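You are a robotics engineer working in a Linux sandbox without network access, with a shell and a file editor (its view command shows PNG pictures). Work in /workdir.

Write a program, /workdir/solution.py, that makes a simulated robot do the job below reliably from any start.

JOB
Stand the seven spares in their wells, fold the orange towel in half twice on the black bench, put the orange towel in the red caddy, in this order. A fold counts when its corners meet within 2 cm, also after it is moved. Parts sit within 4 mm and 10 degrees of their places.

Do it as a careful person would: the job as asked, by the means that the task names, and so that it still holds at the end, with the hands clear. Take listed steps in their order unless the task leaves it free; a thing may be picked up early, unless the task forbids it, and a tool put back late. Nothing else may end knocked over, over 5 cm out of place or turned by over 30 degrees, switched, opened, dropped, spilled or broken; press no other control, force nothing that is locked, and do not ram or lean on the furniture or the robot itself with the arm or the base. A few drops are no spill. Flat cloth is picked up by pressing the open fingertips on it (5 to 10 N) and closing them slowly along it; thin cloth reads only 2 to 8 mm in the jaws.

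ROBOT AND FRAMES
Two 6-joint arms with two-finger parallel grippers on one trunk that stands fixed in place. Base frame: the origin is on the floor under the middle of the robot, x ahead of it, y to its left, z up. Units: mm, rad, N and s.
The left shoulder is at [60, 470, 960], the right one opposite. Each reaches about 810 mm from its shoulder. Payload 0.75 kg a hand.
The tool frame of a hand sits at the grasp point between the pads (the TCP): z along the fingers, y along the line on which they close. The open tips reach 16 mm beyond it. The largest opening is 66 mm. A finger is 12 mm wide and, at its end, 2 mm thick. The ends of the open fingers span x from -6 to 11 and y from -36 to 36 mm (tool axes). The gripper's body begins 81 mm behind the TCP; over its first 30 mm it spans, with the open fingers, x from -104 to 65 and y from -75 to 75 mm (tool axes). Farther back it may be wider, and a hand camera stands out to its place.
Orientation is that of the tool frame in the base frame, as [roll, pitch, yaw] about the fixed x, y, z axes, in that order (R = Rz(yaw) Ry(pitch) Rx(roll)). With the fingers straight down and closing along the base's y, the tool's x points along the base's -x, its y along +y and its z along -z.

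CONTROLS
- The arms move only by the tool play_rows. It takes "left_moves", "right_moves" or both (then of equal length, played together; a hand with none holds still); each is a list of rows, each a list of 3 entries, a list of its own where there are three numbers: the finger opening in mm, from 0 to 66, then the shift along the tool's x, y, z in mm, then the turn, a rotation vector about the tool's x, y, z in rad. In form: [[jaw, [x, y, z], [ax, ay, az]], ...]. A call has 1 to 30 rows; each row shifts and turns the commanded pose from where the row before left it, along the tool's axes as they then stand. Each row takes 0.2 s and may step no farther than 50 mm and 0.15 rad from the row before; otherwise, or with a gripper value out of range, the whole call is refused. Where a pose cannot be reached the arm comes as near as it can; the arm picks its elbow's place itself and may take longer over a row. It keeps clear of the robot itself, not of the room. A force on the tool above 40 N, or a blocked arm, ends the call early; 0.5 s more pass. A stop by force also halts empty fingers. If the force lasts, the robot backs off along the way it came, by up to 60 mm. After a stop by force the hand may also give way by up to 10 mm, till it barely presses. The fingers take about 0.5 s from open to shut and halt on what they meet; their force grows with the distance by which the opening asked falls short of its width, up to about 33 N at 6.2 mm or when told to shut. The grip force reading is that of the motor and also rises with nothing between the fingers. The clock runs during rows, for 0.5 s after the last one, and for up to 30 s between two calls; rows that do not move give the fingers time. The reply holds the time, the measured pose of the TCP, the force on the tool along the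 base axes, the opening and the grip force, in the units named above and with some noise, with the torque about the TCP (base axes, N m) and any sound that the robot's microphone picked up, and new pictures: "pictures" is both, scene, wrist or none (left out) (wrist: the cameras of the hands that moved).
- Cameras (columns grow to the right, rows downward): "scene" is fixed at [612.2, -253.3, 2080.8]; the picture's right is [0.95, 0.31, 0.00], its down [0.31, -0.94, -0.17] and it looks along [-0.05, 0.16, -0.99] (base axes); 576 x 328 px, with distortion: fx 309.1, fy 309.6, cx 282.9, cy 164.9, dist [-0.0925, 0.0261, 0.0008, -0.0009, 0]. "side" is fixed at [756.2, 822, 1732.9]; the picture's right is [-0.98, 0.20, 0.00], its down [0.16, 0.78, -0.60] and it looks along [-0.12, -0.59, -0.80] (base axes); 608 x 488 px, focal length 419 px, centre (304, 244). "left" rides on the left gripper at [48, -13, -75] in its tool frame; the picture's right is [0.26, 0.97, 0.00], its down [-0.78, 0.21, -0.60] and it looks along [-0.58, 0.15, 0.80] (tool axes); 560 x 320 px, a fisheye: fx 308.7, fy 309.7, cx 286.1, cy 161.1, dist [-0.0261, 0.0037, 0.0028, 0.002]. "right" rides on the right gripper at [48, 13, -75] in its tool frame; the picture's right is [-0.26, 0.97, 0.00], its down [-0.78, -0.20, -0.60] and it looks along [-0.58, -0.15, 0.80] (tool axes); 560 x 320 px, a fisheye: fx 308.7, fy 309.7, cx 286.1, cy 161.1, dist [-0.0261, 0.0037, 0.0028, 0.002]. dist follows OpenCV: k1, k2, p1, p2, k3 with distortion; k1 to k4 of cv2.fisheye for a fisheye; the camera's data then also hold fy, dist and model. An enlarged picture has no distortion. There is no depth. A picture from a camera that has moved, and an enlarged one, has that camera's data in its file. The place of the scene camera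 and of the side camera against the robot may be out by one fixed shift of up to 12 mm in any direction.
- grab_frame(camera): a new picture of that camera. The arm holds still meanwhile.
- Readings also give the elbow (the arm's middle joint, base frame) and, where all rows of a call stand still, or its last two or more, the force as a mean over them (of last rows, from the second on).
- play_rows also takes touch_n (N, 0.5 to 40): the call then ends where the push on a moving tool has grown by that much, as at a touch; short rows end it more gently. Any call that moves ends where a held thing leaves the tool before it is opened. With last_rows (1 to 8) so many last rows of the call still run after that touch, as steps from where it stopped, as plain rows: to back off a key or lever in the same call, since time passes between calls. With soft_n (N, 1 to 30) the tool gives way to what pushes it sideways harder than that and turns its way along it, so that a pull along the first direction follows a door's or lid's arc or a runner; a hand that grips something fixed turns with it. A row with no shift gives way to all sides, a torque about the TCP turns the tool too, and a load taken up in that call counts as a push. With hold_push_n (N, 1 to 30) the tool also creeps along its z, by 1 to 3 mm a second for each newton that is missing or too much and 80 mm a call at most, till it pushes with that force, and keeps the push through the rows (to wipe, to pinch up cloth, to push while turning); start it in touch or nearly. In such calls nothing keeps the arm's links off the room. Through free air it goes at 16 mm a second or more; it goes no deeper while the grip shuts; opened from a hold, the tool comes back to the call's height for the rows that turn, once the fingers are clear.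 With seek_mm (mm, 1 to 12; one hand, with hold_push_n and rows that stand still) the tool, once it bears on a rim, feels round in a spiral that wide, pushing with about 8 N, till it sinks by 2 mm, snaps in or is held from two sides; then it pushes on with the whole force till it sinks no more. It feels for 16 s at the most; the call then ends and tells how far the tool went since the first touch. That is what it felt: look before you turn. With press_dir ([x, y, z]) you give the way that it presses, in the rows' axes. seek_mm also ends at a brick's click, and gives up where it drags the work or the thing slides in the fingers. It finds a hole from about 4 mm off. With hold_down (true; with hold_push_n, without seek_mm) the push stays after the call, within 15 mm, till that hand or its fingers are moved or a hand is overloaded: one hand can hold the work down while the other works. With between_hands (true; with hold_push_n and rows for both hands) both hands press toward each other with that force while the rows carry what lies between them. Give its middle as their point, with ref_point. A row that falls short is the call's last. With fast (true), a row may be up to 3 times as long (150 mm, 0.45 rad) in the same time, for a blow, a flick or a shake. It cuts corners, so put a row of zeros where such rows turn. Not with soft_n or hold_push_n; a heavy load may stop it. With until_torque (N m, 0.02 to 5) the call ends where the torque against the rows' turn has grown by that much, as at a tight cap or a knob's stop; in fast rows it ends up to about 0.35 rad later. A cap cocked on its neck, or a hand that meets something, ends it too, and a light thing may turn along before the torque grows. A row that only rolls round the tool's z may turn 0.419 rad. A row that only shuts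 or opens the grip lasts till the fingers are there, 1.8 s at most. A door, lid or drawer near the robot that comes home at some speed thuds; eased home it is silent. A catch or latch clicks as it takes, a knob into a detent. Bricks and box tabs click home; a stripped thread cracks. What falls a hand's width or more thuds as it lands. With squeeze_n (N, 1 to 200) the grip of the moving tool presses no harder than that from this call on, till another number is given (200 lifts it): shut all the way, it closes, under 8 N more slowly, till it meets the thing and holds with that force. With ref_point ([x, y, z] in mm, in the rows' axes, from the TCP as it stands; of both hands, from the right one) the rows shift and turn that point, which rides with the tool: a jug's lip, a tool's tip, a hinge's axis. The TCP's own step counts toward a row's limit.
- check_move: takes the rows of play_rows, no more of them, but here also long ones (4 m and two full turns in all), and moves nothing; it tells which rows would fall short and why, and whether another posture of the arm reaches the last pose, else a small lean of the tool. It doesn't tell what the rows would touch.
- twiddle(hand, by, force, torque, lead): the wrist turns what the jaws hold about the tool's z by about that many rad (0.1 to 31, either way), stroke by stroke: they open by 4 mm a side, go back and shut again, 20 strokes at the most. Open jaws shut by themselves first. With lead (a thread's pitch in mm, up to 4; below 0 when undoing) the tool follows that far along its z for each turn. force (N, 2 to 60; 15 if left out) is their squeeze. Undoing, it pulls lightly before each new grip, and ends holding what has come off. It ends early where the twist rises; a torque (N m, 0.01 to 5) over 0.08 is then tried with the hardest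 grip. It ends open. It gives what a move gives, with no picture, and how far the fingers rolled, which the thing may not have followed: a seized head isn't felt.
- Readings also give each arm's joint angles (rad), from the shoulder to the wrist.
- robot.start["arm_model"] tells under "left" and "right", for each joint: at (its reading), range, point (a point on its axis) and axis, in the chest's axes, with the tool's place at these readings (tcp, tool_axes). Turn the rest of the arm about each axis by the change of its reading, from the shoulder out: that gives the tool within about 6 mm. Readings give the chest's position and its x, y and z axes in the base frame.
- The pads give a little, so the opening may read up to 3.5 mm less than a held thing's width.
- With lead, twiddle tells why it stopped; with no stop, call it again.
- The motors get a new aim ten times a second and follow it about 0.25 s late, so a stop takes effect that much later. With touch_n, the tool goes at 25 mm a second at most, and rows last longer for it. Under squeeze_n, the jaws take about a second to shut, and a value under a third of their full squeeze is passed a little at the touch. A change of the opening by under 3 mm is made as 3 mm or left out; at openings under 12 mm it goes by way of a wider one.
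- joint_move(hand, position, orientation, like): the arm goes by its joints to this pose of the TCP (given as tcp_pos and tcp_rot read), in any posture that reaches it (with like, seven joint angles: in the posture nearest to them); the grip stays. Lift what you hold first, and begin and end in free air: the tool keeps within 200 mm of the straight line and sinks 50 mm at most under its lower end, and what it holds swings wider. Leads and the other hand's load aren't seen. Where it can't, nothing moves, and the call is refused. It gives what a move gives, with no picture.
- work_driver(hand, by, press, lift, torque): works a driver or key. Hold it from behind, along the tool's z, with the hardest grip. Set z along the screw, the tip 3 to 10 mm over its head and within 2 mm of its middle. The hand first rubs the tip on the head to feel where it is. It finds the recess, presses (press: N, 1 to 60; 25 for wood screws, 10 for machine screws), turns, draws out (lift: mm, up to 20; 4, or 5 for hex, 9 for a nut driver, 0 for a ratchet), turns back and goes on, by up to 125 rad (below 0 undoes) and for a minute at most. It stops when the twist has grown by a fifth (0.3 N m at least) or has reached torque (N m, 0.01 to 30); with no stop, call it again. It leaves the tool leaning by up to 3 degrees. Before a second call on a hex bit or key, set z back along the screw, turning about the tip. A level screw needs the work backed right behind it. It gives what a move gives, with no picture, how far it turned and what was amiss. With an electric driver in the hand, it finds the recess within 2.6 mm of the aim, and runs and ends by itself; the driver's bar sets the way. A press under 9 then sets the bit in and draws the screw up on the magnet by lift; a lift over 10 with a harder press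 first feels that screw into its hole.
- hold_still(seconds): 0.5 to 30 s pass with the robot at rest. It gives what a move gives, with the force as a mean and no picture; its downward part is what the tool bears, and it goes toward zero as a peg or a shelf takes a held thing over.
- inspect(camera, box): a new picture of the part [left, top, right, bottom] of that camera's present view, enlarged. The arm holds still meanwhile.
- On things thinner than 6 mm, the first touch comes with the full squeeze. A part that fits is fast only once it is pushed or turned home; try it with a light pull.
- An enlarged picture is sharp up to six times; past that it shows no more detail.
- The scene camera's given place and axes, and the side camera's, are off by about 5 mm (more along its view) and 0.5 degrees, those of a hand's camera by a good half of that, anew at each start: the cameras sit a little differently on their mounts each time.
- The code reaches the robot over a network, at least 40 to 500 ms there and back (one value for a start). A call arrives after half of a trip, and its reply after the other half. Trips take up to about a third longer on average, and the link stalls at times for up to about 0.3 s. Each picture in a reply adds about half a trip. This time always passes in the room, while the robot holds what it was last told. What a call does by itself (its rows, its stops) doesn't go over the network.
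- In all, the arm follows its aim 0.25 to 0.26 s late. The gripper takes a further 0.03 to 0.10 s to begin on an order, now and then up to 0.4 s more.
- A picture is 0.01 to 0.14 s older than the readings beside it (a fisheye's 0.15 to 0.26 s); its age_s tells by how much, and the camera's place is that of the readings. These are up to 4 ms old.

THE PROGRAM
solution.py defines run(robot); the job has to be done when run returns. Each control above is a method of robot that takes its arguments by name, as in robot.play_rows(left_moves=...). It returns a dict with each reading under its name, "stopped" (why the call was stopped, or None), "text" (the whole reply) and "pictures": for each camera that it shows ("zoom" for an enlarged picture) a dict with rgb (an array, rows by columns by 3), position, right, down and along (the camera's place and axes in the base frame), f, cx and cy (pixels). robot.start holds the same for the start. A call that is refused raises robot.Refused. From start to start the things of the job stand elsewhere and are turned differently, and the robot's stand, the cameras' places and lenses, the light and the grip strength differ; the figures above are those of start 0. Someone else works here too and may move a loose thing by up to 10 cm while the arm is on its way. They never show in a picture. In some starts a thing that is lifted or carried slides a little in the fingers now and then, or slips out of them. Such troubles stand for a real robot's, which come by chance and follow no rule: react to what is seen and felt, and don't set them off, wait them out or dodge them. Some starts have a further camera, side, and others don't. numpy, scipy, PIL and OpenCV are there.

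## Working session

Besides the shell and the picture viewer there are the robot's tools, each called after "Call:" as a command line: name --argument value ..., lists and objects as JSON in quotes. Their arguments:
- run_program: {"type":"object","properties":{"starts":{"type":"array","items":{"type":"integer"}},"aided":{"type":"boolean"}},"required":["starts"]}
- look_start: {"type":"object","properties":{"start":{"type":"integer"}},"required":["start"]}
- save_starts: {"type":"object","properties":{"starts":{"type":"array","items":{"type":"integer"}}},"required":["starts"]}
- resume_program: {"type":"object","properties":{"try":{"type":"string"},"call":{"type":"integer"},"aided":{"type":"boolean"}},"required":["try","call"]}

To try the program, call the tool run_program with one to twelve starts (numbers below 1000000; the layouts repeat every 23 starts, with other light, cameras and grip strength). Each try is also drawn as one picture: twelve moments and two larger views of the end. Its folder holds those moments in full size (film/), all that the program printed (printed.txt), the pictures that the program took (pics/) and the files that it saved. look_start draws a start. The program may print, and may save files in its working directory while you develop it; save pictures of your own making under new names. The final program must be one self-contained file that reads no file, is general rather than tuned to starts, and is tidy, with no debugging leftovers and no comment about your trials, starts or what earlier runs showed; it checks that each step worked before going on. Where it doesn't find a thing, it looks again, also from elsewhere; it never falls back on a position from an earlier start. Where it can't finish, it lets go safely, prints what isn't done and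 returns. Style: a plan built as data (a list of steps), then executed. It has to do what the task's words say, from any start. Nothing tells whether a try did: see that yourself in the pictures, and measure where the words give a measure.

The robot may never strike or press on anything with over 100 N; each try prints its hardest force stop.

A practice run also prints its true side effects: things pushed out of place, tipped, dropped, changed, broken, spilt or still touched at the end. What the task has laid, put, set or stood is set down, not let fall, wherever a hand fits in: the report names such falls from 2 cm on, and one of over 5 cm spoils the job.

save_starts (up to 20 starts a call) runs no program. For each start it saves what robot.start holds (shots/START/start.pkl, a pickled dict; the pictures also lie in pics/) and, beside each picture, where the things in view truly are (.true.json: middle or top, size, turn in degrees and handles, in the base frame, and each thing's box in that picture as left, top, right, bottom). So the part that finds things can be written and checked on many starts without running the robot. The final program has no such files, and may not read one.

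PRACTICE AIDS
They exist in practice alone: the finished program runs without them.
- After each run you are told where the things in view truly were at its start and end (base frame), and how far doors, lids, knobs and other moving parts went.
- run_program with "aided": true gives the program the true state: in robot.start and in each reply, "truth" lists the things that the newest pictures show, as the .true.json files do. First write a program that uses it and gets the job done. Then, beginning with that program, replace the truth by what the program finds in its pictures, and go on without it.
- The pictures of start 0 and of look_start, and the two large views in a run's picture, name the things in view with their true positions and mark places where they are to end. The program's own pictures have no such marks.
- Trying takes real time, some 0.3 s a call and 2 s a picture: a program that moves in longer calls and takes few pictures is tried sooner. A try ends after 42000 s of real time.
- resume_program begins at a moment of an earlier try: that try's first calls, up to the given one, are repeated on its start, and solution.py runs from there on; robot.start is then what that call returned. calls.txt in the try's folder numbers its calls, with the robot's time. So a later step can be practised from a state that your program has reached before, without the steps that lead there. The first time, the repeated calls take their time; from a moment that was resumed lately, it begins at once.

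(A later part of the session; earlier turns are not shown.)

```bash
cd /workdir && ls src && wc -l src/*.py && cat src/88_cloth_handling.py
```

```text
00_head.py
10_geometry.py
20_edges.py
30_caddy.py
35_spares.py
37_spotting.py
38_cloth.py
40_fingers.py
50_kinematics.py
60_survey.py
70_rig.py
80_scene.py
82_stock.py
84_hops.py
86_handling.py
88_cloth_handling.py
90_towel.py
95_plan.py
    15 src/00_head.py
   169 src/10_geometry.py
   147 src/20_edges.py
   103 src/30_caddy.py
   148 src/35_spares.py
   136 src/37_spotting.py
   171 src/38_cloth.py
    43 src/40_fingers.py
    62 src/50_kinematics.py
   127 src/60_survey.py
   312 src/70_rig.py
   149 src/80_scene.py
   172 src/82_stock.py
   128 src/84_hops.py
   313 src/86_handling.py
   154 src/88_cloth_handling.py
   182 src/90_towel.py
    62 src/95_plan.py
  2593 total
# ---------------------------------------------------------------- handling cloth

TIP = FINGER_SECTIONS[0, 0]
LEAST_CLOTH = 1.2  # the opening under which the jaws hold no cloth
PINCH_JAW, PINCH_PUSH = 50.0, 9.0
SCOOP_ROLL, CLAMP_ROLL, CARRY_ROLL = 0.95, 0.8, 0.1
GRIP_DEPTH, GRIP_INSET = 30.0, 38.0  # how far from a folded towel's end and from its open side the fingertips clamp it


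def tips_at(point, facing, roll=0.0, pitch=0.0, aside=0.0):
    """The tool pose with the fingertips at a point, swung to the left of facing by roll and along it by pitch."""
    R = turn(facing * roll) @ hand_axes(heading(facing), facing * pitch)
    return Pose(point - R @ [0, aside, TIP] + UP * 5 * abs(math.sin(pitch)), R)


def first_in_reach(arm, routes):
    """The first of these lists of poses that the arm takes with ease, or else the easiest."""
    routes = list(routes)
    eases = [min(arm.ease(*route), 0.05) for route in routes]
    note("reach", arm.name, int(np.argmax(eases)), max(eases)) if max(eases) < 0.05 else None
    if max(eases) < -0.05:
        raise Mishap(f"the towel is out of the {arm.name} arm's reach")
    return routes[int(np.argmax(eases))]


def rolled(arm, point, facing, roll):
    """The pose with the fingertips at a point that comes as near to this roll as the arm allows."""
    return first_in_reach(arm, ([tips_at(point, facing, roll + change)] for change in sorted(np.arange(-1, 1, 0.04), key=abs)))[0]


def end_borders(corners, inward):
    """The two sides at an end of the towel and that end itself, each as a line with the cloth to its left."""
    (near, far), across = corners, unit(corners[1] - corners[0])
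    lines = (near + 100 * inward, near + 8 * inward), (far + 8 * inward, far + 100 * inward), (near + 8 * across, far - 8 * across)
    return [line[::int(np.sign(np.cross(across, inward)[2]))] for line in lines]


def find_end(view, corners, inward, thickness, reach):
    """An end of the towel in a picture: its near and its far corner, given about where they are."""
    edges = [cloth_side(view, *line, thickness, reach) for line in end_borders(corners, inward)]
    if None in edges:
        raise Mishap("the towel isn't where it was seen")
    found = np.array([crossing(edge, edges[2]) for edge in edges[:2]])
    tag(what="end", corners=found)
    note("end", view.source[0], found[:, :2].ravel(), (found - corners)[:, :2].ravel())
    return found


def end_viewpoint(work, arm, corners, inward):
    """The pose from which the hand's camera sees an end of the towel best: unhidden, from close by and not from one side."""
    lens, middle, things, boxes = work.rig.lens(arm), corners.mean(axis=0), obstacles(work), hand_boxes(arm.jaw)
    lens.hidden = finger_shade(lens, arm.mount, arm.jaw, 6)
    border = np.array([np.linspace(*line, 8) for line in end_borders(corners, inward)])

    def merit(pose):
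        lens.pose = pose * arm.mount
        away = lens.pose.p - middle
        if arm.ease(pose) < -0.05 or abs(arm.polar(pose)[5]) > 2.2 or clearance(work, arm, pose, boxes, things) < 24:
            return -np.inf
        gaps = np.arccos(np.max(unit(border - lens.pose.p) @ unit(things - lens.pose.p).T, axis=2)) * length(away)
        seen = np.mean(in_sight(lens, lens.pixels(border), 20) & (gaps > 7), axis=1)
        return (min(arm.ease(pose), 0.05) * 10 + 2 * min(seen.min(), 0.75) + 0.3 * seen.mean() - length(away) / 800
                - 0.5 * abs(np.cross(inward, away)[2]) / away[2] + work.dither(0.04))

    return max((aimed(arm, middle + height * UP - back * way, middle + ahead * way)
                for way in map(level, heading(inward) + np.arange(20) * math.pi / 10)
                for height in (240, 300) for back in range(20, 300, 50) for ahead in (0, 60, 120)), key=merit)


def sight_end(work, arm, corners, inward, thickness):
    """Looks with the hand's camera where exactly an end of the towel is."""
    rig, arm.jaw = work.rig, OPEN
    rig.park(*[other for other in rig.arms if other is not arm])
    rig.swing(arm, end_viewpoint(work, arm, corners, inward), rest=2)
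    return find_end(rig.look(arm), corners, inward, thickness, 16)


def pinch(work, goals):
    """Presses the open fingertips on the flat cloth at these poses and closes them slowly along it, till each hand holds it."""
    rig, arms = work.rig, list(goals)
    rig.follow({arm: arm.swing_to(arm.raised(goals[arm], 150)) for arm in arms})
    for jaw in (PINCH_JAW, PINCH_JAW + 8, OPEN):
        for arm in arms:
            arm.jaw = jaw
        rig.lines({arm: [goals[arm].shifted(UP * 18)] for arm in arms}, rest=2)
        rig.settle({arm: goals[arm].shifted(UP * 18) for arm in arms}, 1.5, 2)
        rig.lines({arm: [arm.goal.shifted(-UP * 16)] for arm in arms}, 40.0, touching=True)
        rig.play({arm: [None] * 8 for arm in arms}, hold_push_n=PINCH_PUSH, squeeze_n=200)
        note("pressed", [(goals[arm].inverse() * arm.pose).p for arm in arms])
        jaws = [*np.arange(jaw, 0, -4), 0, 0, 0]
        rig.play({arm: [None] * len(jaws) for arm in arms}, jaws, hold_push_n=PINCH_PUSH)
        rig.grip(arms, 0.0)
        note("pinched", [((goals[arm].inverse() * arm.pose).p, arm.width) for arm in arms])
        rig.lines({arm: [goals[arm].shifted(UP * 20)] for arm in arms}, 50.0)
        arms = [arm for arm in arms if arm.width < LEAST_CLOTH]
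        if not arms:
            break
    check_cloth(*goals)


def check_cloth(*arms):
    for arm in arms:
        if arm.width < LEAST_CLOTH:
            raise Mishap(f"the {arm.name} hand has no hold of the towel")
        arm.least_width = LEAST_CLOTH


def scoop(work, arm, near, far, inward):
    """Slips a finger under the rounded fold at an end of the towel, slides it along that end and clamps all layers.

    Returns the way from the near corner to the fingertips.
    """
    rig, facing, arm.jaw = work.rig, work.towel.across, OPEN
    side, grip = np.sign(np.cross(facing, inward)[2]), near + GRIP_INSET * unit(far - near)
    stops = [far - 7 * facing + depth * inward + height * UP for depth, height in ((-15, 150), (-15, 14), (-15, 3), (18, 0))]
    high, low, down, entered, under, clamp = first_in_reach(arm, (
        [tips_at(stop, facing, side * SCOOP_ROLL, pitch, -side * (OPEN / 2 + 1)) for stop in (*stops, grip + (GRIP_DEPTH - 4) * inward)]
        + [tips_at(grip + GRIP_DEPTH * inward + 12 * UP, facing, side * CLAMP_ROLL, pitch, -side * 3)]
        for pitch in sorted(np.arange(-0.48, 0.5, 0.04), key=abs)))
    rig.swing(arm, high)
    rig.line(arm, low)
    rig.line(arm, arm.goal.nudged(down.minus(arm.pose)), 40.0, touching=True)
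    rig.press(arm, 2, 6)
    note("scoop down", arm.pose.p - down.p)
    rig.line(arm, arm.goal.shifted(at_height(entered.p - arm.pose.p, 0)), 50.0, touching=True, **arm.bearing_down(2))
    note("entered", arm.pose.p - entered.p)
    rig.lines({arm: [under.shifted(UP * 3 - 14 * facing - 12 * inward), under.shifted(UP * 3)]}, 60.0, touching=True)
    note("scoop in", arm.pose.p - under.p)
    border = cloth_side(rig.look(arm), *(near + 34 * inward, near + 6 * inward)[::int(side)], 2 * CLOTH, 14)
    dragged = min((border[1] - near) @ facing, 3) if border else 0
    note("dragged", dragged)
    start, parts = arm.goal, np.minimum(np.arange(1, 11) / 8, 1)
    rig.play({arm: [arm.command(start.toward(clamp, min(1.1 * part, 1))) for part in parts]}, list(OPEN * (1 - parts)),
             squeeze_n=200)
    note("clamped", arm.pose.p - clamp.p, arm.width)
    peek(work, arm)
    check_cloth(arm)
    return at_height(arm.pose(TIP * UP) - near - dragged * facing, 0)


def nudge_end(work, arm, edge, inward, depth):
    """Pushes the towel's edge in by this much with the flat side of the shut fingers."""
    rig, arm.jaw = work.rig, 0.0
    high, low, pushed = first_in_reach(arm, (
        [tips_at(edge + ahead * inward + height * UP, inward, 0, pitch) for ahead, height in ((-20, 130), (-20, 5), (depth, 5))]
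        for pitch in np.arange(0.1, 0.8, 0.04)))
    rig.swing(arm, high)
    rig.line(arm, low, 80.0)
    rig.line(arm, arm.goal.nudged(pushed.minus(arm.pose)), 25.0, rest=2, touching=True)
    note("squared", depth, arm.pose.p - pushed.p)
    peek(work, arm)
    rig.lines({arm: [low, high]})
```

```bash
cd /workdir && cat src/90_towel.py && cat src/95_plan.py && cat m.sh g.sh mk.sh
```

```text
# ---------------------------------------------------------------- folding and stowing the towel

OPEN_TOWEL, HALF_TOWEL, QUARTER_TOWEL = (400.0, 248.0), (395.0, 124.0), (200.0, 129.0)
PINCH_FROM_END = 27.0
PINCH_BIAS = {"left": -1.0, "right": -3.0}  # shortens the upper half, which slides forward as it is laid down


def lies_as(towel, size):
    """Whether the towel's outline is a neat rectangle of about this length and width."""
    return abs(towel.length - size[0]) < 22 and np.all(np.abs(towel.widths - size[1]) < 20) and towel.misfit < 1500


def folding_place(work):
    """Where on the bench the middle of the first fold is to lie: between the arms and clear of the caddy."""
    top, between = work.top, np.mean([arm.link.shoulder for arm in work.arms], axis=0)
    place = at_height(between + 400 * top.across, work.bench)
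    place += top.across * max((top.corners[0] - place) @ top.across + 180, 0)
    return place + top.along * max(between[1] + 10 - place[1], np.max((caddy_corners(work.caddy) - place) @ top.along) + 245)


def cloth_middle(work, middle):
    """Where to pinch for equal halves: toward wrinkles that hide cloth, and away from those that a finger would catch."""
    across, offsets = work.towel.across, np.arange(-100.0, 101, 10)
    wrinkles = work.roughness(middle + np.outer(offsets, across)) ** 3
    shift = wrinkles @ (offsets - 55 * np.sign(offsets)) / wrinkles.sum() / 7
    note("wrinkle shift", shift)
    return middle + across * (np.clip(shift, -3, 3) + work.dither(1.0))


def fold_along(work):
    """Lifts the towel by its middle line, so that its halves hang together, and lays it down again."""
    rig, (left, right), across, along = work.rig, work.arms, work.top.across, work.top.along
    find_towel(work)
    towel = work.towel
    if lies_as(towel, HALF_TOWEL):
        return
    if not lies_as(towel, OPEN_TOWEL):
        raise Unfinished("the towel doesn't lie flat")
    signs, holds, routes = {left: -1, right: 1}, {}, {}
    for arm, corners in ((left, towel.corners[[3, 2]]), (right, towel.corners[:2])):
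        inward = signs[arm] * towel.along
        middle = sight_end(work, arm, corners, inward, CLOTH).mean(axis=0) + PINCH_FROM_END * inward
        holds[arm] = cloth_middle(work, middle) + PINCH_BIAS[arm.name] * towel.across
    for arm, sign in signs.items():
        hold, inward = holds[arm], sign * towel.along
        end = folding_place(work) - sign * along * (length(holds[left] - holds[right]) / 2 + 5)
        routes[arm] = first_in_reach(arm, (
            [tips_at(hold + CLOTH * UP, inward, 0, pitch), tips_at(hold + 170 * UP - 3 * inward, inward, 0, pitch)]
            + [tips_at(end + ahead * across + height * UP, sign * along, sign * roll * part, pitch) for ahead, height, part in
               ((-175, 155, 0), (-90, 70, 0.5), (-22, 14, 1), (0, 8, 1), (25, 25, 1), (25, 150, 0))]
            for pitch in np.arange(0, 1, 0.05) for roll in np.arange(0.6, -0.01, -0.1)))
    pinch(work, {arm: route[0] for arm, route in routes.items()})
    rig.lines({arm: route[1:2] for arm, route in routes.items()})
    note("up", left.width, right.width)
    rig.lines({arm: route[2:3] for arm, route in routes.items()})
    rig.lines({arm: route[3:6] for arm, route in routes.items()}, touching=True)
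    rig.grip([left, right], 20.0)
    rig.lines({arm: route[6:] for arm, route in routes.items()})
    find_towel(work)
    if not lies_as(work.towel, HALF_TOWEL):
        raise Mishap("the towel's long edges don't meet")


def fold_across(work):
    """Takes the halved towel by its left end, draws it straight and lays that end on the other."""
    rig, arm, view = work.rig, work.arms[0], find_towel(work)
    towel, along, across = work.towel, work.towel.along, work.towel.across
    if lies_as(towel, QUARTER_TOWEL):
        return
    if not lies_as(towel, HALF_TOWEL):
        raise Unfinished("the towel doesn't lie in half")
    work.hem = np.ptp(border_and_stripe(view, towel.corners[3], -along, across, 2 * CLOTH))
    near, far = sight_end(work, arm, towel.corners[[3, 2]], -along, 2 * CLOTH)
    grip = scoop(work, arm, near, far, -along)
    depth, inset = -grip @ along, grip @ across + 2
    room = np.max((caddy_corners(work.caddy) - towel.corners[0]) @ along) + 210
    drag = along * max(room, 20 - towel.corners[0, 1], 30)
    rig.line(arm, tips_at(near + grip + drag + 22 * across + 20 * UP, across, -0.7), 90.0)
    corners = towel.corners[:2] + drag
    near, far = find_end(rig.zoom(np.vstack([corners, corners + 90 * along]), margin=50), corners, along, 2 * CLOTH, 40)
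    work.lower_end, end = near, near + inset * across
    route = first_in_reach(arm, (
        [tips_at(end + back * along + height * UP, across, roll, pitch) for back, height, roll in (
            (290, 100, -0.3), (200, 175, 0.1), (110, 105, 0.25), (depth + 20, 42, lean), (depth + 3, 20, 0),
            (-25, 36, 0), (0, 140, 0))]
        for pitch in np.arange(0, 0.6, 0.04) for lean in (0.6, 0.5, 0.4, 0.3, 0.2)))
    rig.lines({arm: route[:3]})
    rig.lines({arm: route[3:5]}, 60.0, touching=True)
    note("laid", depth, inset, arm.pose.p - route[4].p, arm.width)
    peek(work, arm, 100)
    rig.grip([arm], 36.0)
    rig.line(arm, route[5], 40.0)
    rig.line(arm, route[6])
    find_towel(work)
    if not lies_as(work.towel, QUARTER_TOWEL):
        raise Mishap("the towel's ends don't meet")


def in_caddy(work):
    """Whether all of the towel lies in the caddy's compartment."""
    corners = work.caddy.inverse()(work.towel.corners)[:, :2]
    return bool(np.all((corners > -CADDY_HALF - 4) & (corners < [CADDY_HALF[0] + 4, RACK_EDGE + 4])))


def open_corner(work):
    """The corner of the folded towel's outline at which its four corners meet, and the ways along and across from there."""
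    towel = work.towel
    pointing = work.caddy.R @ [-1, 1, 0] if in_caddy(work) else -towel.along - towel.across
    corner = towel.corners[np.argmax(towel.corners @ pointing)] + UP * CADDY_FLOOR * in_caddy(work)
    return corner, *(axis * np.sign(axis @ (towel.middle - corner)) for axis in (towel.along, towel.across))


def stagger(work):
    """Looks by how much layers stand out beyond others at the folded towel's open end."""
    view = find_towel(work)
    corner, inward, aside = open_corner(work)
    border, stripe = border_and_stripe(view, corner, inward, aside, 4 * CLOTH)
    lower = border if in_caddy(work) else (work.lower_end - corner) @ inward
    note("stagger", stripe - work.hem - border, lower - border)
    return max(stripe - work.hem, lower) - border


def square_corners(work, *allowances):
    """Pushes in layers that stand out at the folded towel's open end, once for each allowance that they pass."""
    excess = stagger(work)
    for allowance in allowances:
        if excess > allowance:
            corner, inward, aside = open_corner(work)
            arm, corners = rack_arm(work), np.array([corner, corner + aside * work.towel.widths.mean()])
            edge = sight_end(work, arm, corners, inward, 4 * CLOTH)[0] + 16 * aside
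            nudge_end(work, arm, edge, inward, min(excess - allowance + 8, 13))
            excess = stagger(work)
    if excess > 19:
        raise Mishap("the towel's corners don't meet")


def stowing_route(work, arm):
    """Poses that bring the hanging towel over the caddy, lay it down toward the robot and draw the fingers off it."""
    ahead, facing, end = work.caddy.R[:, 0], -work.caddy.R[:, 1], work.caddy([-75, 20 - GRIP_INSET, CADDY_FLOOR])
    return [rolled(arm, end + x * ahead + height * UP, facing, roll) for x, height, roll in (
        (110, 305, CARRY_ROLL), (190, 200, CARRY_ROLL), (205, 160, 0.2), (140, 90, 0.5), (50, 25, 0.6), (0, 14, 0.6),
        (-48, 30, 0.1), (-48, 130, 0))]


def stow_towel(work):
    """Takes the folded towel by its open end, carries it over the spares and lays it in the caddy the same way up."""
    rig, arm = work.rig, rack_arm(work)
    check_caddy(work)
    find_towel(work)
    towel, along, across = work.towel, work.towel.along, work.towel.across
    if not lies_as(towel, QUARTER_TOWEL):
        raise Unfinished("the towel isn't folded")
    if in_caddy(work):
        return
    route = stowing_route(work, arm)
    near, far = sight_end(work, arm, towel.corners[:2], along, 4 * CLOTH)
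    grip = near + scoop(work, arm, near, far, along)
    rig.lines({arm: [rolled(arm, grip + ahead * along + height * UP, across, roll) for ahead, height, roll in
                     ((10, 30, 0.7), (80, 150, CARRY_ROLL), (80, 215, CARRY_ROLL))]}, 70.0)
    rig.follow({arm: arm.swing_to(rolled(arm, grip - 40 * along + 310 * UP, across, CARRY_ROLL), route[0])}, 110.0)
    peek(work, arm, 200)
    rig.lines({arm: route[1:4]}, 70.0)
    rig.lines({arm: route[4:6]}, 70.0, touching=True)
    peek(work, arm, 170)
    rig.grip([arm], 44.0)
    peek(work, arm, 170)
    rig.line(arm, route[6], 50.0)
    rig.line(arm, route[7])
    find_towel(work)
    if not (in_caddy(work) and lies_as(work.towel, QUARTER_TOWEL)):
        raise Mishap("the towel doesn't lie folded in the caddy")


def lower_towel(work, arms):
    """Brings the hands that hold the towel down to the caddy's floor, if they are over it, or else to the free bench."""
    middle = np.mean([arm.pose.p for arm in arms], axis=0)
    drop = middle[2] - work.bench - 50
    aside = at_height(folding_place(work) - middle, 0) * (work.caddy.inverse()(middle)[1] > RACK_EDGE - 40)
    if drop > 20:
        work.rig.lines({arm: [arm.goal.shifted(aside), arm.goal.shifted(aside - UP * drop)] for arm in arms}, touching=True)


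# ---------------------------------------------------------------- the plan

TRIES = 10
Step = collections.namedtuple("Step", "what action arguments", defaults=[()])

PLAN = [
    Step("find the red caddy", find_caddy),
    Step("find the bench and the towel", find_bench),
    Step("calibrate the arms by the caddy", calibrate_arms),
    *[Step(f"stand the {name} in its well", seat_spare, (name,)) for name in SPARES],
    Step("check that all spares stand in their wells", check_seats),
    Step("fold the towel in half along its length", fold_along),
    Step("fold the towel in half across", fold_across),
    Step("square the towel's corners", square_corners, (10, 14)),
    Step("put the towel in the caddy", stow_towel),
    Step("square the towel's corners in the caddy", square_corners, (17, 17)),
    Step("check that the spares still stand in their wells", check_spares_stayed),
]


def free_hands(work):
    """Puts down what is held, opens the hands and lifts them clear."""
    holding = [arm for arm in work.arms if arm.least_width]
    if holding and work.held:
        lay_aside(work)
    elif holding:
        lower_towel(work, holding)
    work.held = None
    for arm in work.arms:
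        if arm.jaw < arm.width + 3:
            work.rig.grip([arm], min(max(arm.width + 2 * FINGER_GAP, 30), OPEN), 2)
    for arm in work.arms:
        rise(work, arm)


def carry_out(work, step):
    """Does a step; after a mishap, frees the hands and tries it again."""
    for work.attempt in range(TRIES):
        try:
            if work.attempt:
                free_hands(work)
            return step.action(work, *step.arguments)
        except (Mishap, work.rig.robot.Refused) as mishap:
            note("MISHAP", step.what, mishap)
            print(f"While trying to {step.what}: {mishap}")
    raise Unfinished(f"it went wrong {TRIES} times")


def run(robot):
    work = Workplace(robot)
    for index, step in enumerate(PLAN):
        try:
            carry_out(work, step)
        except Unfinished as reason:
            with contextlib.suppress(Unfinished, Mishap, robot.Refused):
                free_hands(work)
                work.rig.park(*work.rig.arms)
            print(f"Stopped: {reason}. Not done: {'; '.join(step.what for step in PLAN[index:])}.")
            return
    print("The job is done.")


#!/bin/bash
# m.sh N pattern : notes of the last N runs
for d in $(ls -d /workdir/runs/* | tail -$1); do echo "== $(basename $d)"; sed 's/  */ /g' $d/notes.txt | grep -E "${2:-.}" | cut -c1-${3:-150}; done
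#!/bin/bash
# towel notes of the last N runs
for d in $(ls -d /workdir/runs/* | tail -${1:-1}); do echo "== ${d##*/}"; sed -n '/STEP fold the towel in half along/,$p' $d/notes.txt | grep -E "${2:-TRUE|stagger|dragged|MISHAP|UNFIN|reach|Error}" | cut -d' ' -f2- | uniq | cut -c1-120; done
#!/bin/bash
cd /workdir; cat src/*.py > /tmp/all.py; python3 dev/lint.py /tmp/all.py || { echo "def run(robot): pass" > solution.py; exit 1; }
cat src/*.py dev/x_base.py dev/$1 > solution.py; echo "$2" >> solution.py; python3 -m py_compile solution.py
```

```bash
cd /workdir && ls runs | tail -12; sed -n '/STEP fold the towel in half along/,$p' runs/068_start165/notes.txt | cut -c1-220; grep CHECKPOINT runs/068_start165/notes.txt | tail -3
```

```text
067_start158
067_start160
068_start144
068_start152
068_start156
068_start162
068_start164
068_start165
068_start168
068_start171
068_start173
068_start177
[508] STEP fold the towel in half along its length
[511] towel [ 439.9 -165.3  694.9 -141.6  653.4  259.3  416.2  237.4] 403.05 [256.  238.3] 0.00
[511] TRUE ((439 -160 1) (691 -138 4) (654 259 1) (411 237 1)) 0.97 gaps (253 244 399 398 471 468)
[513] end left [410.8 237.1 654.3 260.2] [-5.4 -0.2  0.8  0.9]
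[513] wrinkle shift -0.64
[516] end right [ 441.2 -163.7  699.2 -139.5] [1.4 1.6 4.3 2.1]
[516] wrinkle shift 1.36
[522] pressed ([-0.4  3.7  1.7] [-5.7 -7.7 -1.7])
[523] STOPPED stopped in row 9 (left hand): the held thing left the tool; the commanded pose is now the  (16.60 18.10)
[525] pinched (([-2.2  7.   2.3] 7.80) ([-10.2 -21.7   6.6] 0.00))
[530] pressed ([-5.4 -7.4 -1.5])
[532] pinched (([ -6.7 -10.4   0.9] 1.90))
[538] pressed ([-6.6 -5.3 -5.5])
[540] pinched (([-7.1 -8.8 -3.8] 0.00))
[541] MISHAP fold the towel in half along its length the right hand has no hold of the towel
[548] towel [ 438.2 -164.7  696.1 -140.8  649.8  256.9  419.5  235.7] 400.38 [259.  231.2] 0.00
[548] TRUE ((440 -160 1) (689 -138 4) (642 258 1) (422 238 2)) 0.95 gaps (250 221 399 398 464 461)
[550] end left [422.5 236.9 642.6 257. ] [ 3.   1.3 -7.2  0.1]
[550] wrinkle shift -0.71
[553] end right [ 442.4 -162.6  698.1 -139.7] [4.2 2.1 2.  1.1]
[553] wrinkle shift 0.12
[559] pressed ([ 0.5 -0.   2.1] [-5.5 -9.5 -3.4])
[561] pinched (([-0.3  1.9  1.8] 5.20) ([ -8.3 -12.3  -0. ] 0.00))
[566] pressed ([-5.6 -6.5 -4.7])
[568] pinched (([ -6.  -10.   -3.3] 0.00))
[573] pressed ([-5.4 -7.1 -1.4])
[575] pinched (([ -6.6 -10.9   1. ] 1.90))
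[576] MISHAP fold the towel in half along its length the right hand has no hold of the towel
[583] towel [ 434.2 -163.2  699.7 -137.8  638.3  257.8  426.8  234.4] 398.11 [266.7 212.7] 620.00
[583] TRUE ((437 -157 1) (692 -134 4) (625 258 1) (439 240 2)) 0.91 gaps (256 187 398 397 456 452)
[583] UNFINISHED the towel doesn't lie flat
[428] CHECKPOINT 428 80s
[488] CHECKPOINT 488 73s
[508] CHECKPOINT 508 20s
```

```bash
cd /workdir && cat src/70_rig.py
```

```text
# ---------------------------------------------------------------- moving and looking

HANDS = ("left", "right")
OPEN = 66.0
FINGERS_DOWN = np.diag([-1.0, 1.0, -1.0])


class Unfinished(Exception):
    """A step can't be completed."""


class Mishap(Exception):
    """A move went otherwise than planned; the step may be tried again after a new look."""


def hand_axes(facing, lean=(0.0, 0.0, 0.0)):
    """Fingers down with the camera looking along the heading facing, then leaned so that the tips swing along lean."""
    return turn(np.cross(lean, UP)) @ about_z(facing) @ FINGERS_DOWN


class Arm:
    """One arm's state. Poses are true ones, save aim, which is the pose last commanded."""

    def __init__(self, name, link, survey):
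        self.name, self.link, self.survey = name, link, survey
        self.jaw, self.aim, self.trim = OPEN, None, np.zeros(6)
        self.least_width = None  # the opening under which what it holds is lost
        self.sag = np.array([0.011, 0.055, 0.009])
        self.doubt = np.diag([0, 0, 0, 0, 0, 0, 0.003, 0.015, 0.002]) ** 2

    def read(self, reply):
        self.read_pose = Pose(reply[self.name + "_tcp_pos"],
                              Rotation.from_euler("xyz", reply[self.name + "_tcp_rot"]).as_matrix())
        self.q = self.link.inverse(self.read_pose)
        self.width = reply[self.name + "_width"]
        self.force = np.array(reply.get(self.name + "_mean force", reply[self.name + "_contact_force"]))

    @property
    def offsets(self):
        return self.survey["joints", self.name]

    @property
    def pose(self):
        return self.link.forward(self.q + self.offsets).shifted(self.survey["base", self.name])

    def joints_for(self, pose):
        """What the joints read when the tool truly stands at this pose."""
        return self.link.inverse(pose.shifted(-self.survey["base", self.name])) - self.offsets

    def loads(self, q):
        """How far each of the sag's terms lets the joints hang below their command."""
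        loads = np.zeros((6, 3))
        loads[1, :2] = 1.0, length((self.link.chain(q)[1][4] - self.link.shoulder)[:2]) / 1000 - 0.4
        loads[2, 2] = math.sin(q[1] + q[2])
        return loads

    def stiction(self, q):
        """By how much each joint trails its command, in rad; the shoulder's friction grows with its load."""
        return np.array([4, max(11 + 30 * self.loads(q)[1, 1], 6), 5, 1.5, 1.5, 3.5]) / 1000

    def droop(self, q):
        return self.loads(q) @ self.sag

    def command(self, pose):
        q = self.joints_for(pose)
        return q - self.droop(q)

    @property
    def goal(self):
        """The true pose that the present command asks for."""
        q = self.link.inverse(self.aim) - self.trim
        return self.link.forward(q + self.droop(q) + self.offsets).shifted(self.survey["base", self.name])

    def row(self, q, jaw):
        """The row that takes the command to these joint angles and this opening; None keeps either as it is."""
        step = np.zeros(6) if q is None else (self.aim.inverse() * self.link.forward(q)).minus(Pose())
        step /= max(1, length(step[:3]) / 49, length(step[3:]) / 0.145)
        self.aim = self.aim * Pose().nudged(step)
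        if jaw is not None:
            self.jaw, self.least_width = float(np.clip(jaw, 0, OPEN)), None
        return [self.jaw, np.round(step[:3], 4).tolist(), np.round(step[3:], 6).tolist()]

    def forget_aim(self):
        """Guesses the command from the readings, after the robot has changed it by itself."""
        self.aim, self.trim = self.link.forward(self.q - self.droop(self.q)), np.zeros(6)
        self.doubt = block_diag(np.diag([12, 12, 12, 0.025, 0.025, 0.025]) ** 2, self.doubt[6:, 6:])

    def forget_depth(self, way):
        """Guesses from the readings how far the robot has moved the command along this way in order to press."""
        self.aim = self.aim.shifted(way * ((self.pose.p - self.goal.p) @ way))
        self.doubt[:3, :3] += np.outer(way, way) * 8 ** 2 + np.eye(3)

    def learn_aim(self):
        """With the hand at rest in free air, corrects the command and the sag by the readings."""
        q = self.link.inverse(self.aim) - self.trim
        jacobian = self.link.jacobian(q)
        slope = np.column_stack([np.eye(6), jacobian @ self.loads(q)])
        noise = jacobian * (0.004 + 0.5 * (self.stiction(q) - np.abs(self.trim)))
        gain = self.doubt @ slope.T @ np.linalg.inv(slope @ self.doubt @ slope.T + noise @ noise.T)
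        step = gain @ jacobian @ (self.q - q - self.droop(q))
        self.aim, self.sag = self.aim.nudged(step[:6]), self.sag + step[6:]
        self.doubt = self.doubt - gain @ slope @ self.doubt

    def bearing_down(self, force):
        """The options under which the hand keeps pushing straight down."""
        return {"hold_push_n": force, "press_dir": (-self.aim.R[2]).tolist()}

    def ease(self, *poses):
        return min(self.link.ease(pose) for pose in poses)

    def radius(self, points):
        return np.linalg.norm((np.asarray(points) - self.link.shoulder)[..., :2], axis=-1)

    def outward(self, point):
        return unit(at_height(np.asarray(point) - self.link.shoulder, 0))

    def polar(self, pose):
        """A pose as bearing, radius and height round the waist, with the hand's lean and spin against that bearing."""
        away = pose.p - self.link.shoulder
        R = about_z(-heading(away)) @ pose.R
        axis = np.cross(-UP, R[:, 2])
        swing = unit(axis) * math.atan2(length(axis), -R[2, 2])
        return np.array([heading(away), length(away[:2]), pose.p[2], swing[0], swing[1],
                         heading(-(turn(-swing) @ R)[:, 0])])

    def from_polar(self, polar):
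        bearing, radius, z, swing_x, swing_y, spin = polar
        return Pose(at_height(self.link.shoulder + radius * level(bearing), z),
                    about_z(bearing) @ turn([swing_x, swing_y, 0]) @ about_z(spin) @ FINGERS_DOWN)

    def line_to(self, *stops):
        poses = [self.goal, *stops]

        def path(s):
            leg = min(int(s * len(stops)), len(stops) - 1)
            return poses[leg].toward(poses[leg + 1], s * len(stops) - leg)
        return path

    def swing_to(self, *stops):
        polars = np.array([self.polar(pose) for pose in (self.goal, *stops)])
        return lambda s: self.from_polar([np.interp(s * len(stops), range(len(polars)), part) for part in polars.T])

    def raised(self, pose, by):
        """The pose lifted, and drawn in as far as the arm's reach asks."""
        pose = pose.shifted(UP * by)
        wrist = pose.p - self.link.hand * pose.R[:, 2] - self.link.shoulder
        excess = length(wrist[:2]) - math.sqrt((self.link.span - 10) ** 2 - wrist[2] ** 2)
        return pose.shifted(-max(excess, 0) * unit(at_height(wrist, 0)))

    def rest_pose(self):
        """Folded over the robot's own stand, out of the overhead camera's way."""
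        return self.from_polar([-math.copysign(1.45, self.link.shoulder[1]), 230, self.link.shoulder[2] + 70, 0, 0, 0])


class Rig:
    """The robot's controls, in calibrated terms."""

    def __init__(self, robot):
        self.robot, start = robot, robot.start
        links = {hand: Linkage(start["arm_model"][hand], start["chest position"]) for hand in HANDS}
        self.survey = Survey(links)
        self.arms = [Arm(hand, links[hand], self.survey) for hand in HANDS]
        self.lenses = {name: View(picture) for name, picture in start["pictures"].items()}
        self.read(start)
        for arm in self.arms:
            arm.forget_aim()
            arm.mount = arm.read_pose.inverse() * self.lenses[arm.name].pose

    def read(self, reply):
        self.reply = reply
        for arm in self.arms:
            arm.read(reply)

    def play(self, commands, jaws=None, **options):
        """Plays lists of joint commands, one list per arm, with a list of openings for all."""
        first, count = 0, len(next(iter(commands.values())))
        jaws = [None] * count if jaws is None else jaws
        while first < count:
            part = slice(first, first + 30)
            moves = {arm.name + "_moves": list(map(arm.row, joints[part], jaws[part])) for arm, joints in commands.items()}
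            self.read(self.robot.play_rows(**moves, **options))
            stopped = self.reply["stopped"]
            if "hold_push_n" not in options and any(length(arm.goal.p - arm.pose.p) > 50 for arm in commands):
                stopped = stopped or "the arm did not follow"
            if stopped:
                note("STOPPED", stopped[:90], [arm.width for arm in commands])
            for arm in commands:
                if stopped or "out of reach" in self.reply["text"]:
                    arm.forget_aim()
                elif "hold_push_n" in options:
                    arm.forget_depth(arm.aim.R @ options.get("press_dir", UP))
            for arm in commands:
                if arm.least_width and arm.width < arm.least_width:
                    arm.least_width = None
                    raise Mishap(f"the {arm.name} hand lost its hold")
            if stopped and "held thing" not in stopped:
                raise Mishap(stopped)
            first += int(re.search(r"row (\d+)", stopped + " row 30")[1]) if stopped else 30

    def follow(self, paths, speed=200.0, rest=1, touching=False, **options):
        """Moves arms together along paths, each a function from 0..1 to true poses, easing in and out."""
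        marks = np.linspace(0, 1, 41)
        cost = np.full(40, 1e-6)
        for path in paths.values():
            poses = [path(s) for s in marks]
            steps = np.array([b.minus(a) for a, b in zip(poses, poses[1:])])
            cost = np.maximum.reduce([cost, np.linalg.norm(steps[:, :3], axis=1) / (0.2 * speed),
                                      np.linalg.norm(steps[:, 3:], axis=1) / min(0.125, speed / 1000)])
        total = np.append(0, np.cumsum(cost))
        count = int(math.ceil(total[-1])) + 2
        pace = np.minimum(1, np.minimum(np.arange(count) + 1, count - np.arange(count)) / 3)
        stations = np.interp(np.cumsum(pace) / pace.sum() * total[-1], total, marks)
        commands = {}
        for arm, path in paths.items():
            before, commands[arm] = arm.command(path(0)), []
            for s in stations:
                q = arm.command(path(s))
                slack = arm.stiction(q)
                arm.trim, before = np.clip(arm.trim + 300 * slack * (q - before), -slack, slack), q
                commands[arm].append(q + arm.trim)
            commands[arm] += commands[arm][-1:] * rest
        self.play(commands, **options)
        if not touching:
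            for arm in paths:
                arm.learn_aim()

    def line(self, arm, pose, speed=120.0, **options):
        self.follow({arm: arm.line_to(pose)}, speed, **options)

    def lines(self, routes, speed=90.0, **options):
        self.follow({arm: arm.line_to(*poses) for arm, poses in routes.items()}, speed, **options)

    def swing(self, arm, pose, speed=210.0, **options):
        self.follow({arm: arm.swing_to(pose)}, speed, **options)

    def settle(self, goals, within=1.5, tries=4):
        """Corrects the commands till each arm stands at its goal."""
        for _ in range(tries):
            errors = {arm: goal.minus(arm.pose) for arm, goal in goals.items()}
            paths = {arm: arm.line_to(arm.goal.nudged(0.8 * error)) for arm, error in errors.items()
                     if length(error * [1, 1, 0.5, 40, 40, 40]) > within}
            if not paths:
                return
            self.follow(paths, 60.0)

    def grip(self, arms, jaw, rows=3, **options):
        self.play({arm: [None] * rows for arm in arms}, [jaw] * rows, **options)

    def press(self, arm, force, rows):
        """Lets the hand creep straight down till it pushes with this force."""
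        self.play({arm: [None] * rows}, **arm.bearing_down(force))

    def park(self, *arms):
        """Draws arms up and in, then round to their rest."""
        paths = {}
        for arm in arms:
            rest = arm.rest_pose()
            if length(arm.pose.p - rest.p) > 40:
                paths[arm] = arm.swing_to(arm.from_polar([arm.polar(arm.goal)[0], *arm.polar(rest)[1:]]), rest)
        if paths:
            self.follow(paths, 210.0, rest=0)

    def calibrated(self, view, arm):
        """Gives a picture its camera's true pose and, for a hand's camera, the fingers' shade."""
        view.source = (arm.name, arm.q, arm.mount) if arm else ("scene", None, self.lenses["scene"].pose)
        self.survey.refresh(view)
        if arm:
            view.hidden = finger_shade(view, arm.pose.inverse() * view.pose, arm.width, 2.5)
        return view

    def look(self, arm=None):
        """A new picture from an arm's camera, or from the overhead one."""
        name = arm.name if arm else "scene"
        reply = self.robot.grab_frame(camera=name)
        return self.with_pose(View(reply["pictures"][name]), arm)

    def with_pose(self, view, arm):
        if arm:
            arm.q = arm.link.inverse(view.pose * arm.mount.inverse())
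        return self.calibrated(view, arm)

    def enlarged(self, middle, half, arm=None):
        name = arm.name if arm else "scene"
        size = self.lenses[name].size
        middle = np.clip(middle, 0, size)
        box = np.concatenate([np.maximum(middle - half, 0), np.minimum(middle + half, size)])
        reply = self.robot.inspect(camera=name, box=[int(round(v)) for v in box])
        return self.with_pose(View(reply["pictures"]["zoom"]), arm)

    def lens(self, arm=None):
        """A camera's whole view from where it now stands, to reckon with; its picture is an old one."""
        return self.calibrated(copy.copy(self.lenses[arm.name if arm else "scene"]), arm)

    def zoom(self, points, arm=None, margin=15.0):
        """An enlarged picture that takes in these points."""
        wide = self.lens(arm)
        pixels = wide.pixels(np.atleast_2d(points))
        pad = margin * wide.focal[0] / length(np.mean(np.atleast_2d(points), axis=0) - wide.pose.p)
        half = np.maximum(np.ptp(pixels, axis=0) / 2 + pad, wide.size / 12)
        return self.enlarged((pixels.min(axis=0) + pixels.max(axis=0)) / 2, half, arm)

    def overview(self, points):
        """A sharp overhead picture of these points, stitched from enlarged tiles."""
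        wide = self.lens()
        pixels = np.clip(wide.pixels(points), 0, wide.size)
        half, rim = wide.size / [12, 8.6], 5
        counts = np.ceil((np.ptp(pixels, axis=0) + 1) / (2 * (half - rim)))
        low = (pixels.min(axis=0) + pixels.max(axis=0)) / 2 - counts * (half - rim)
        tiles = np.unique((pixels - low) // (2 * (half - rim)), axis=0)
        return stitched([self.enlarged(low + (2 * tile + 1) * (half - rim), half) for tile in tiles])
```

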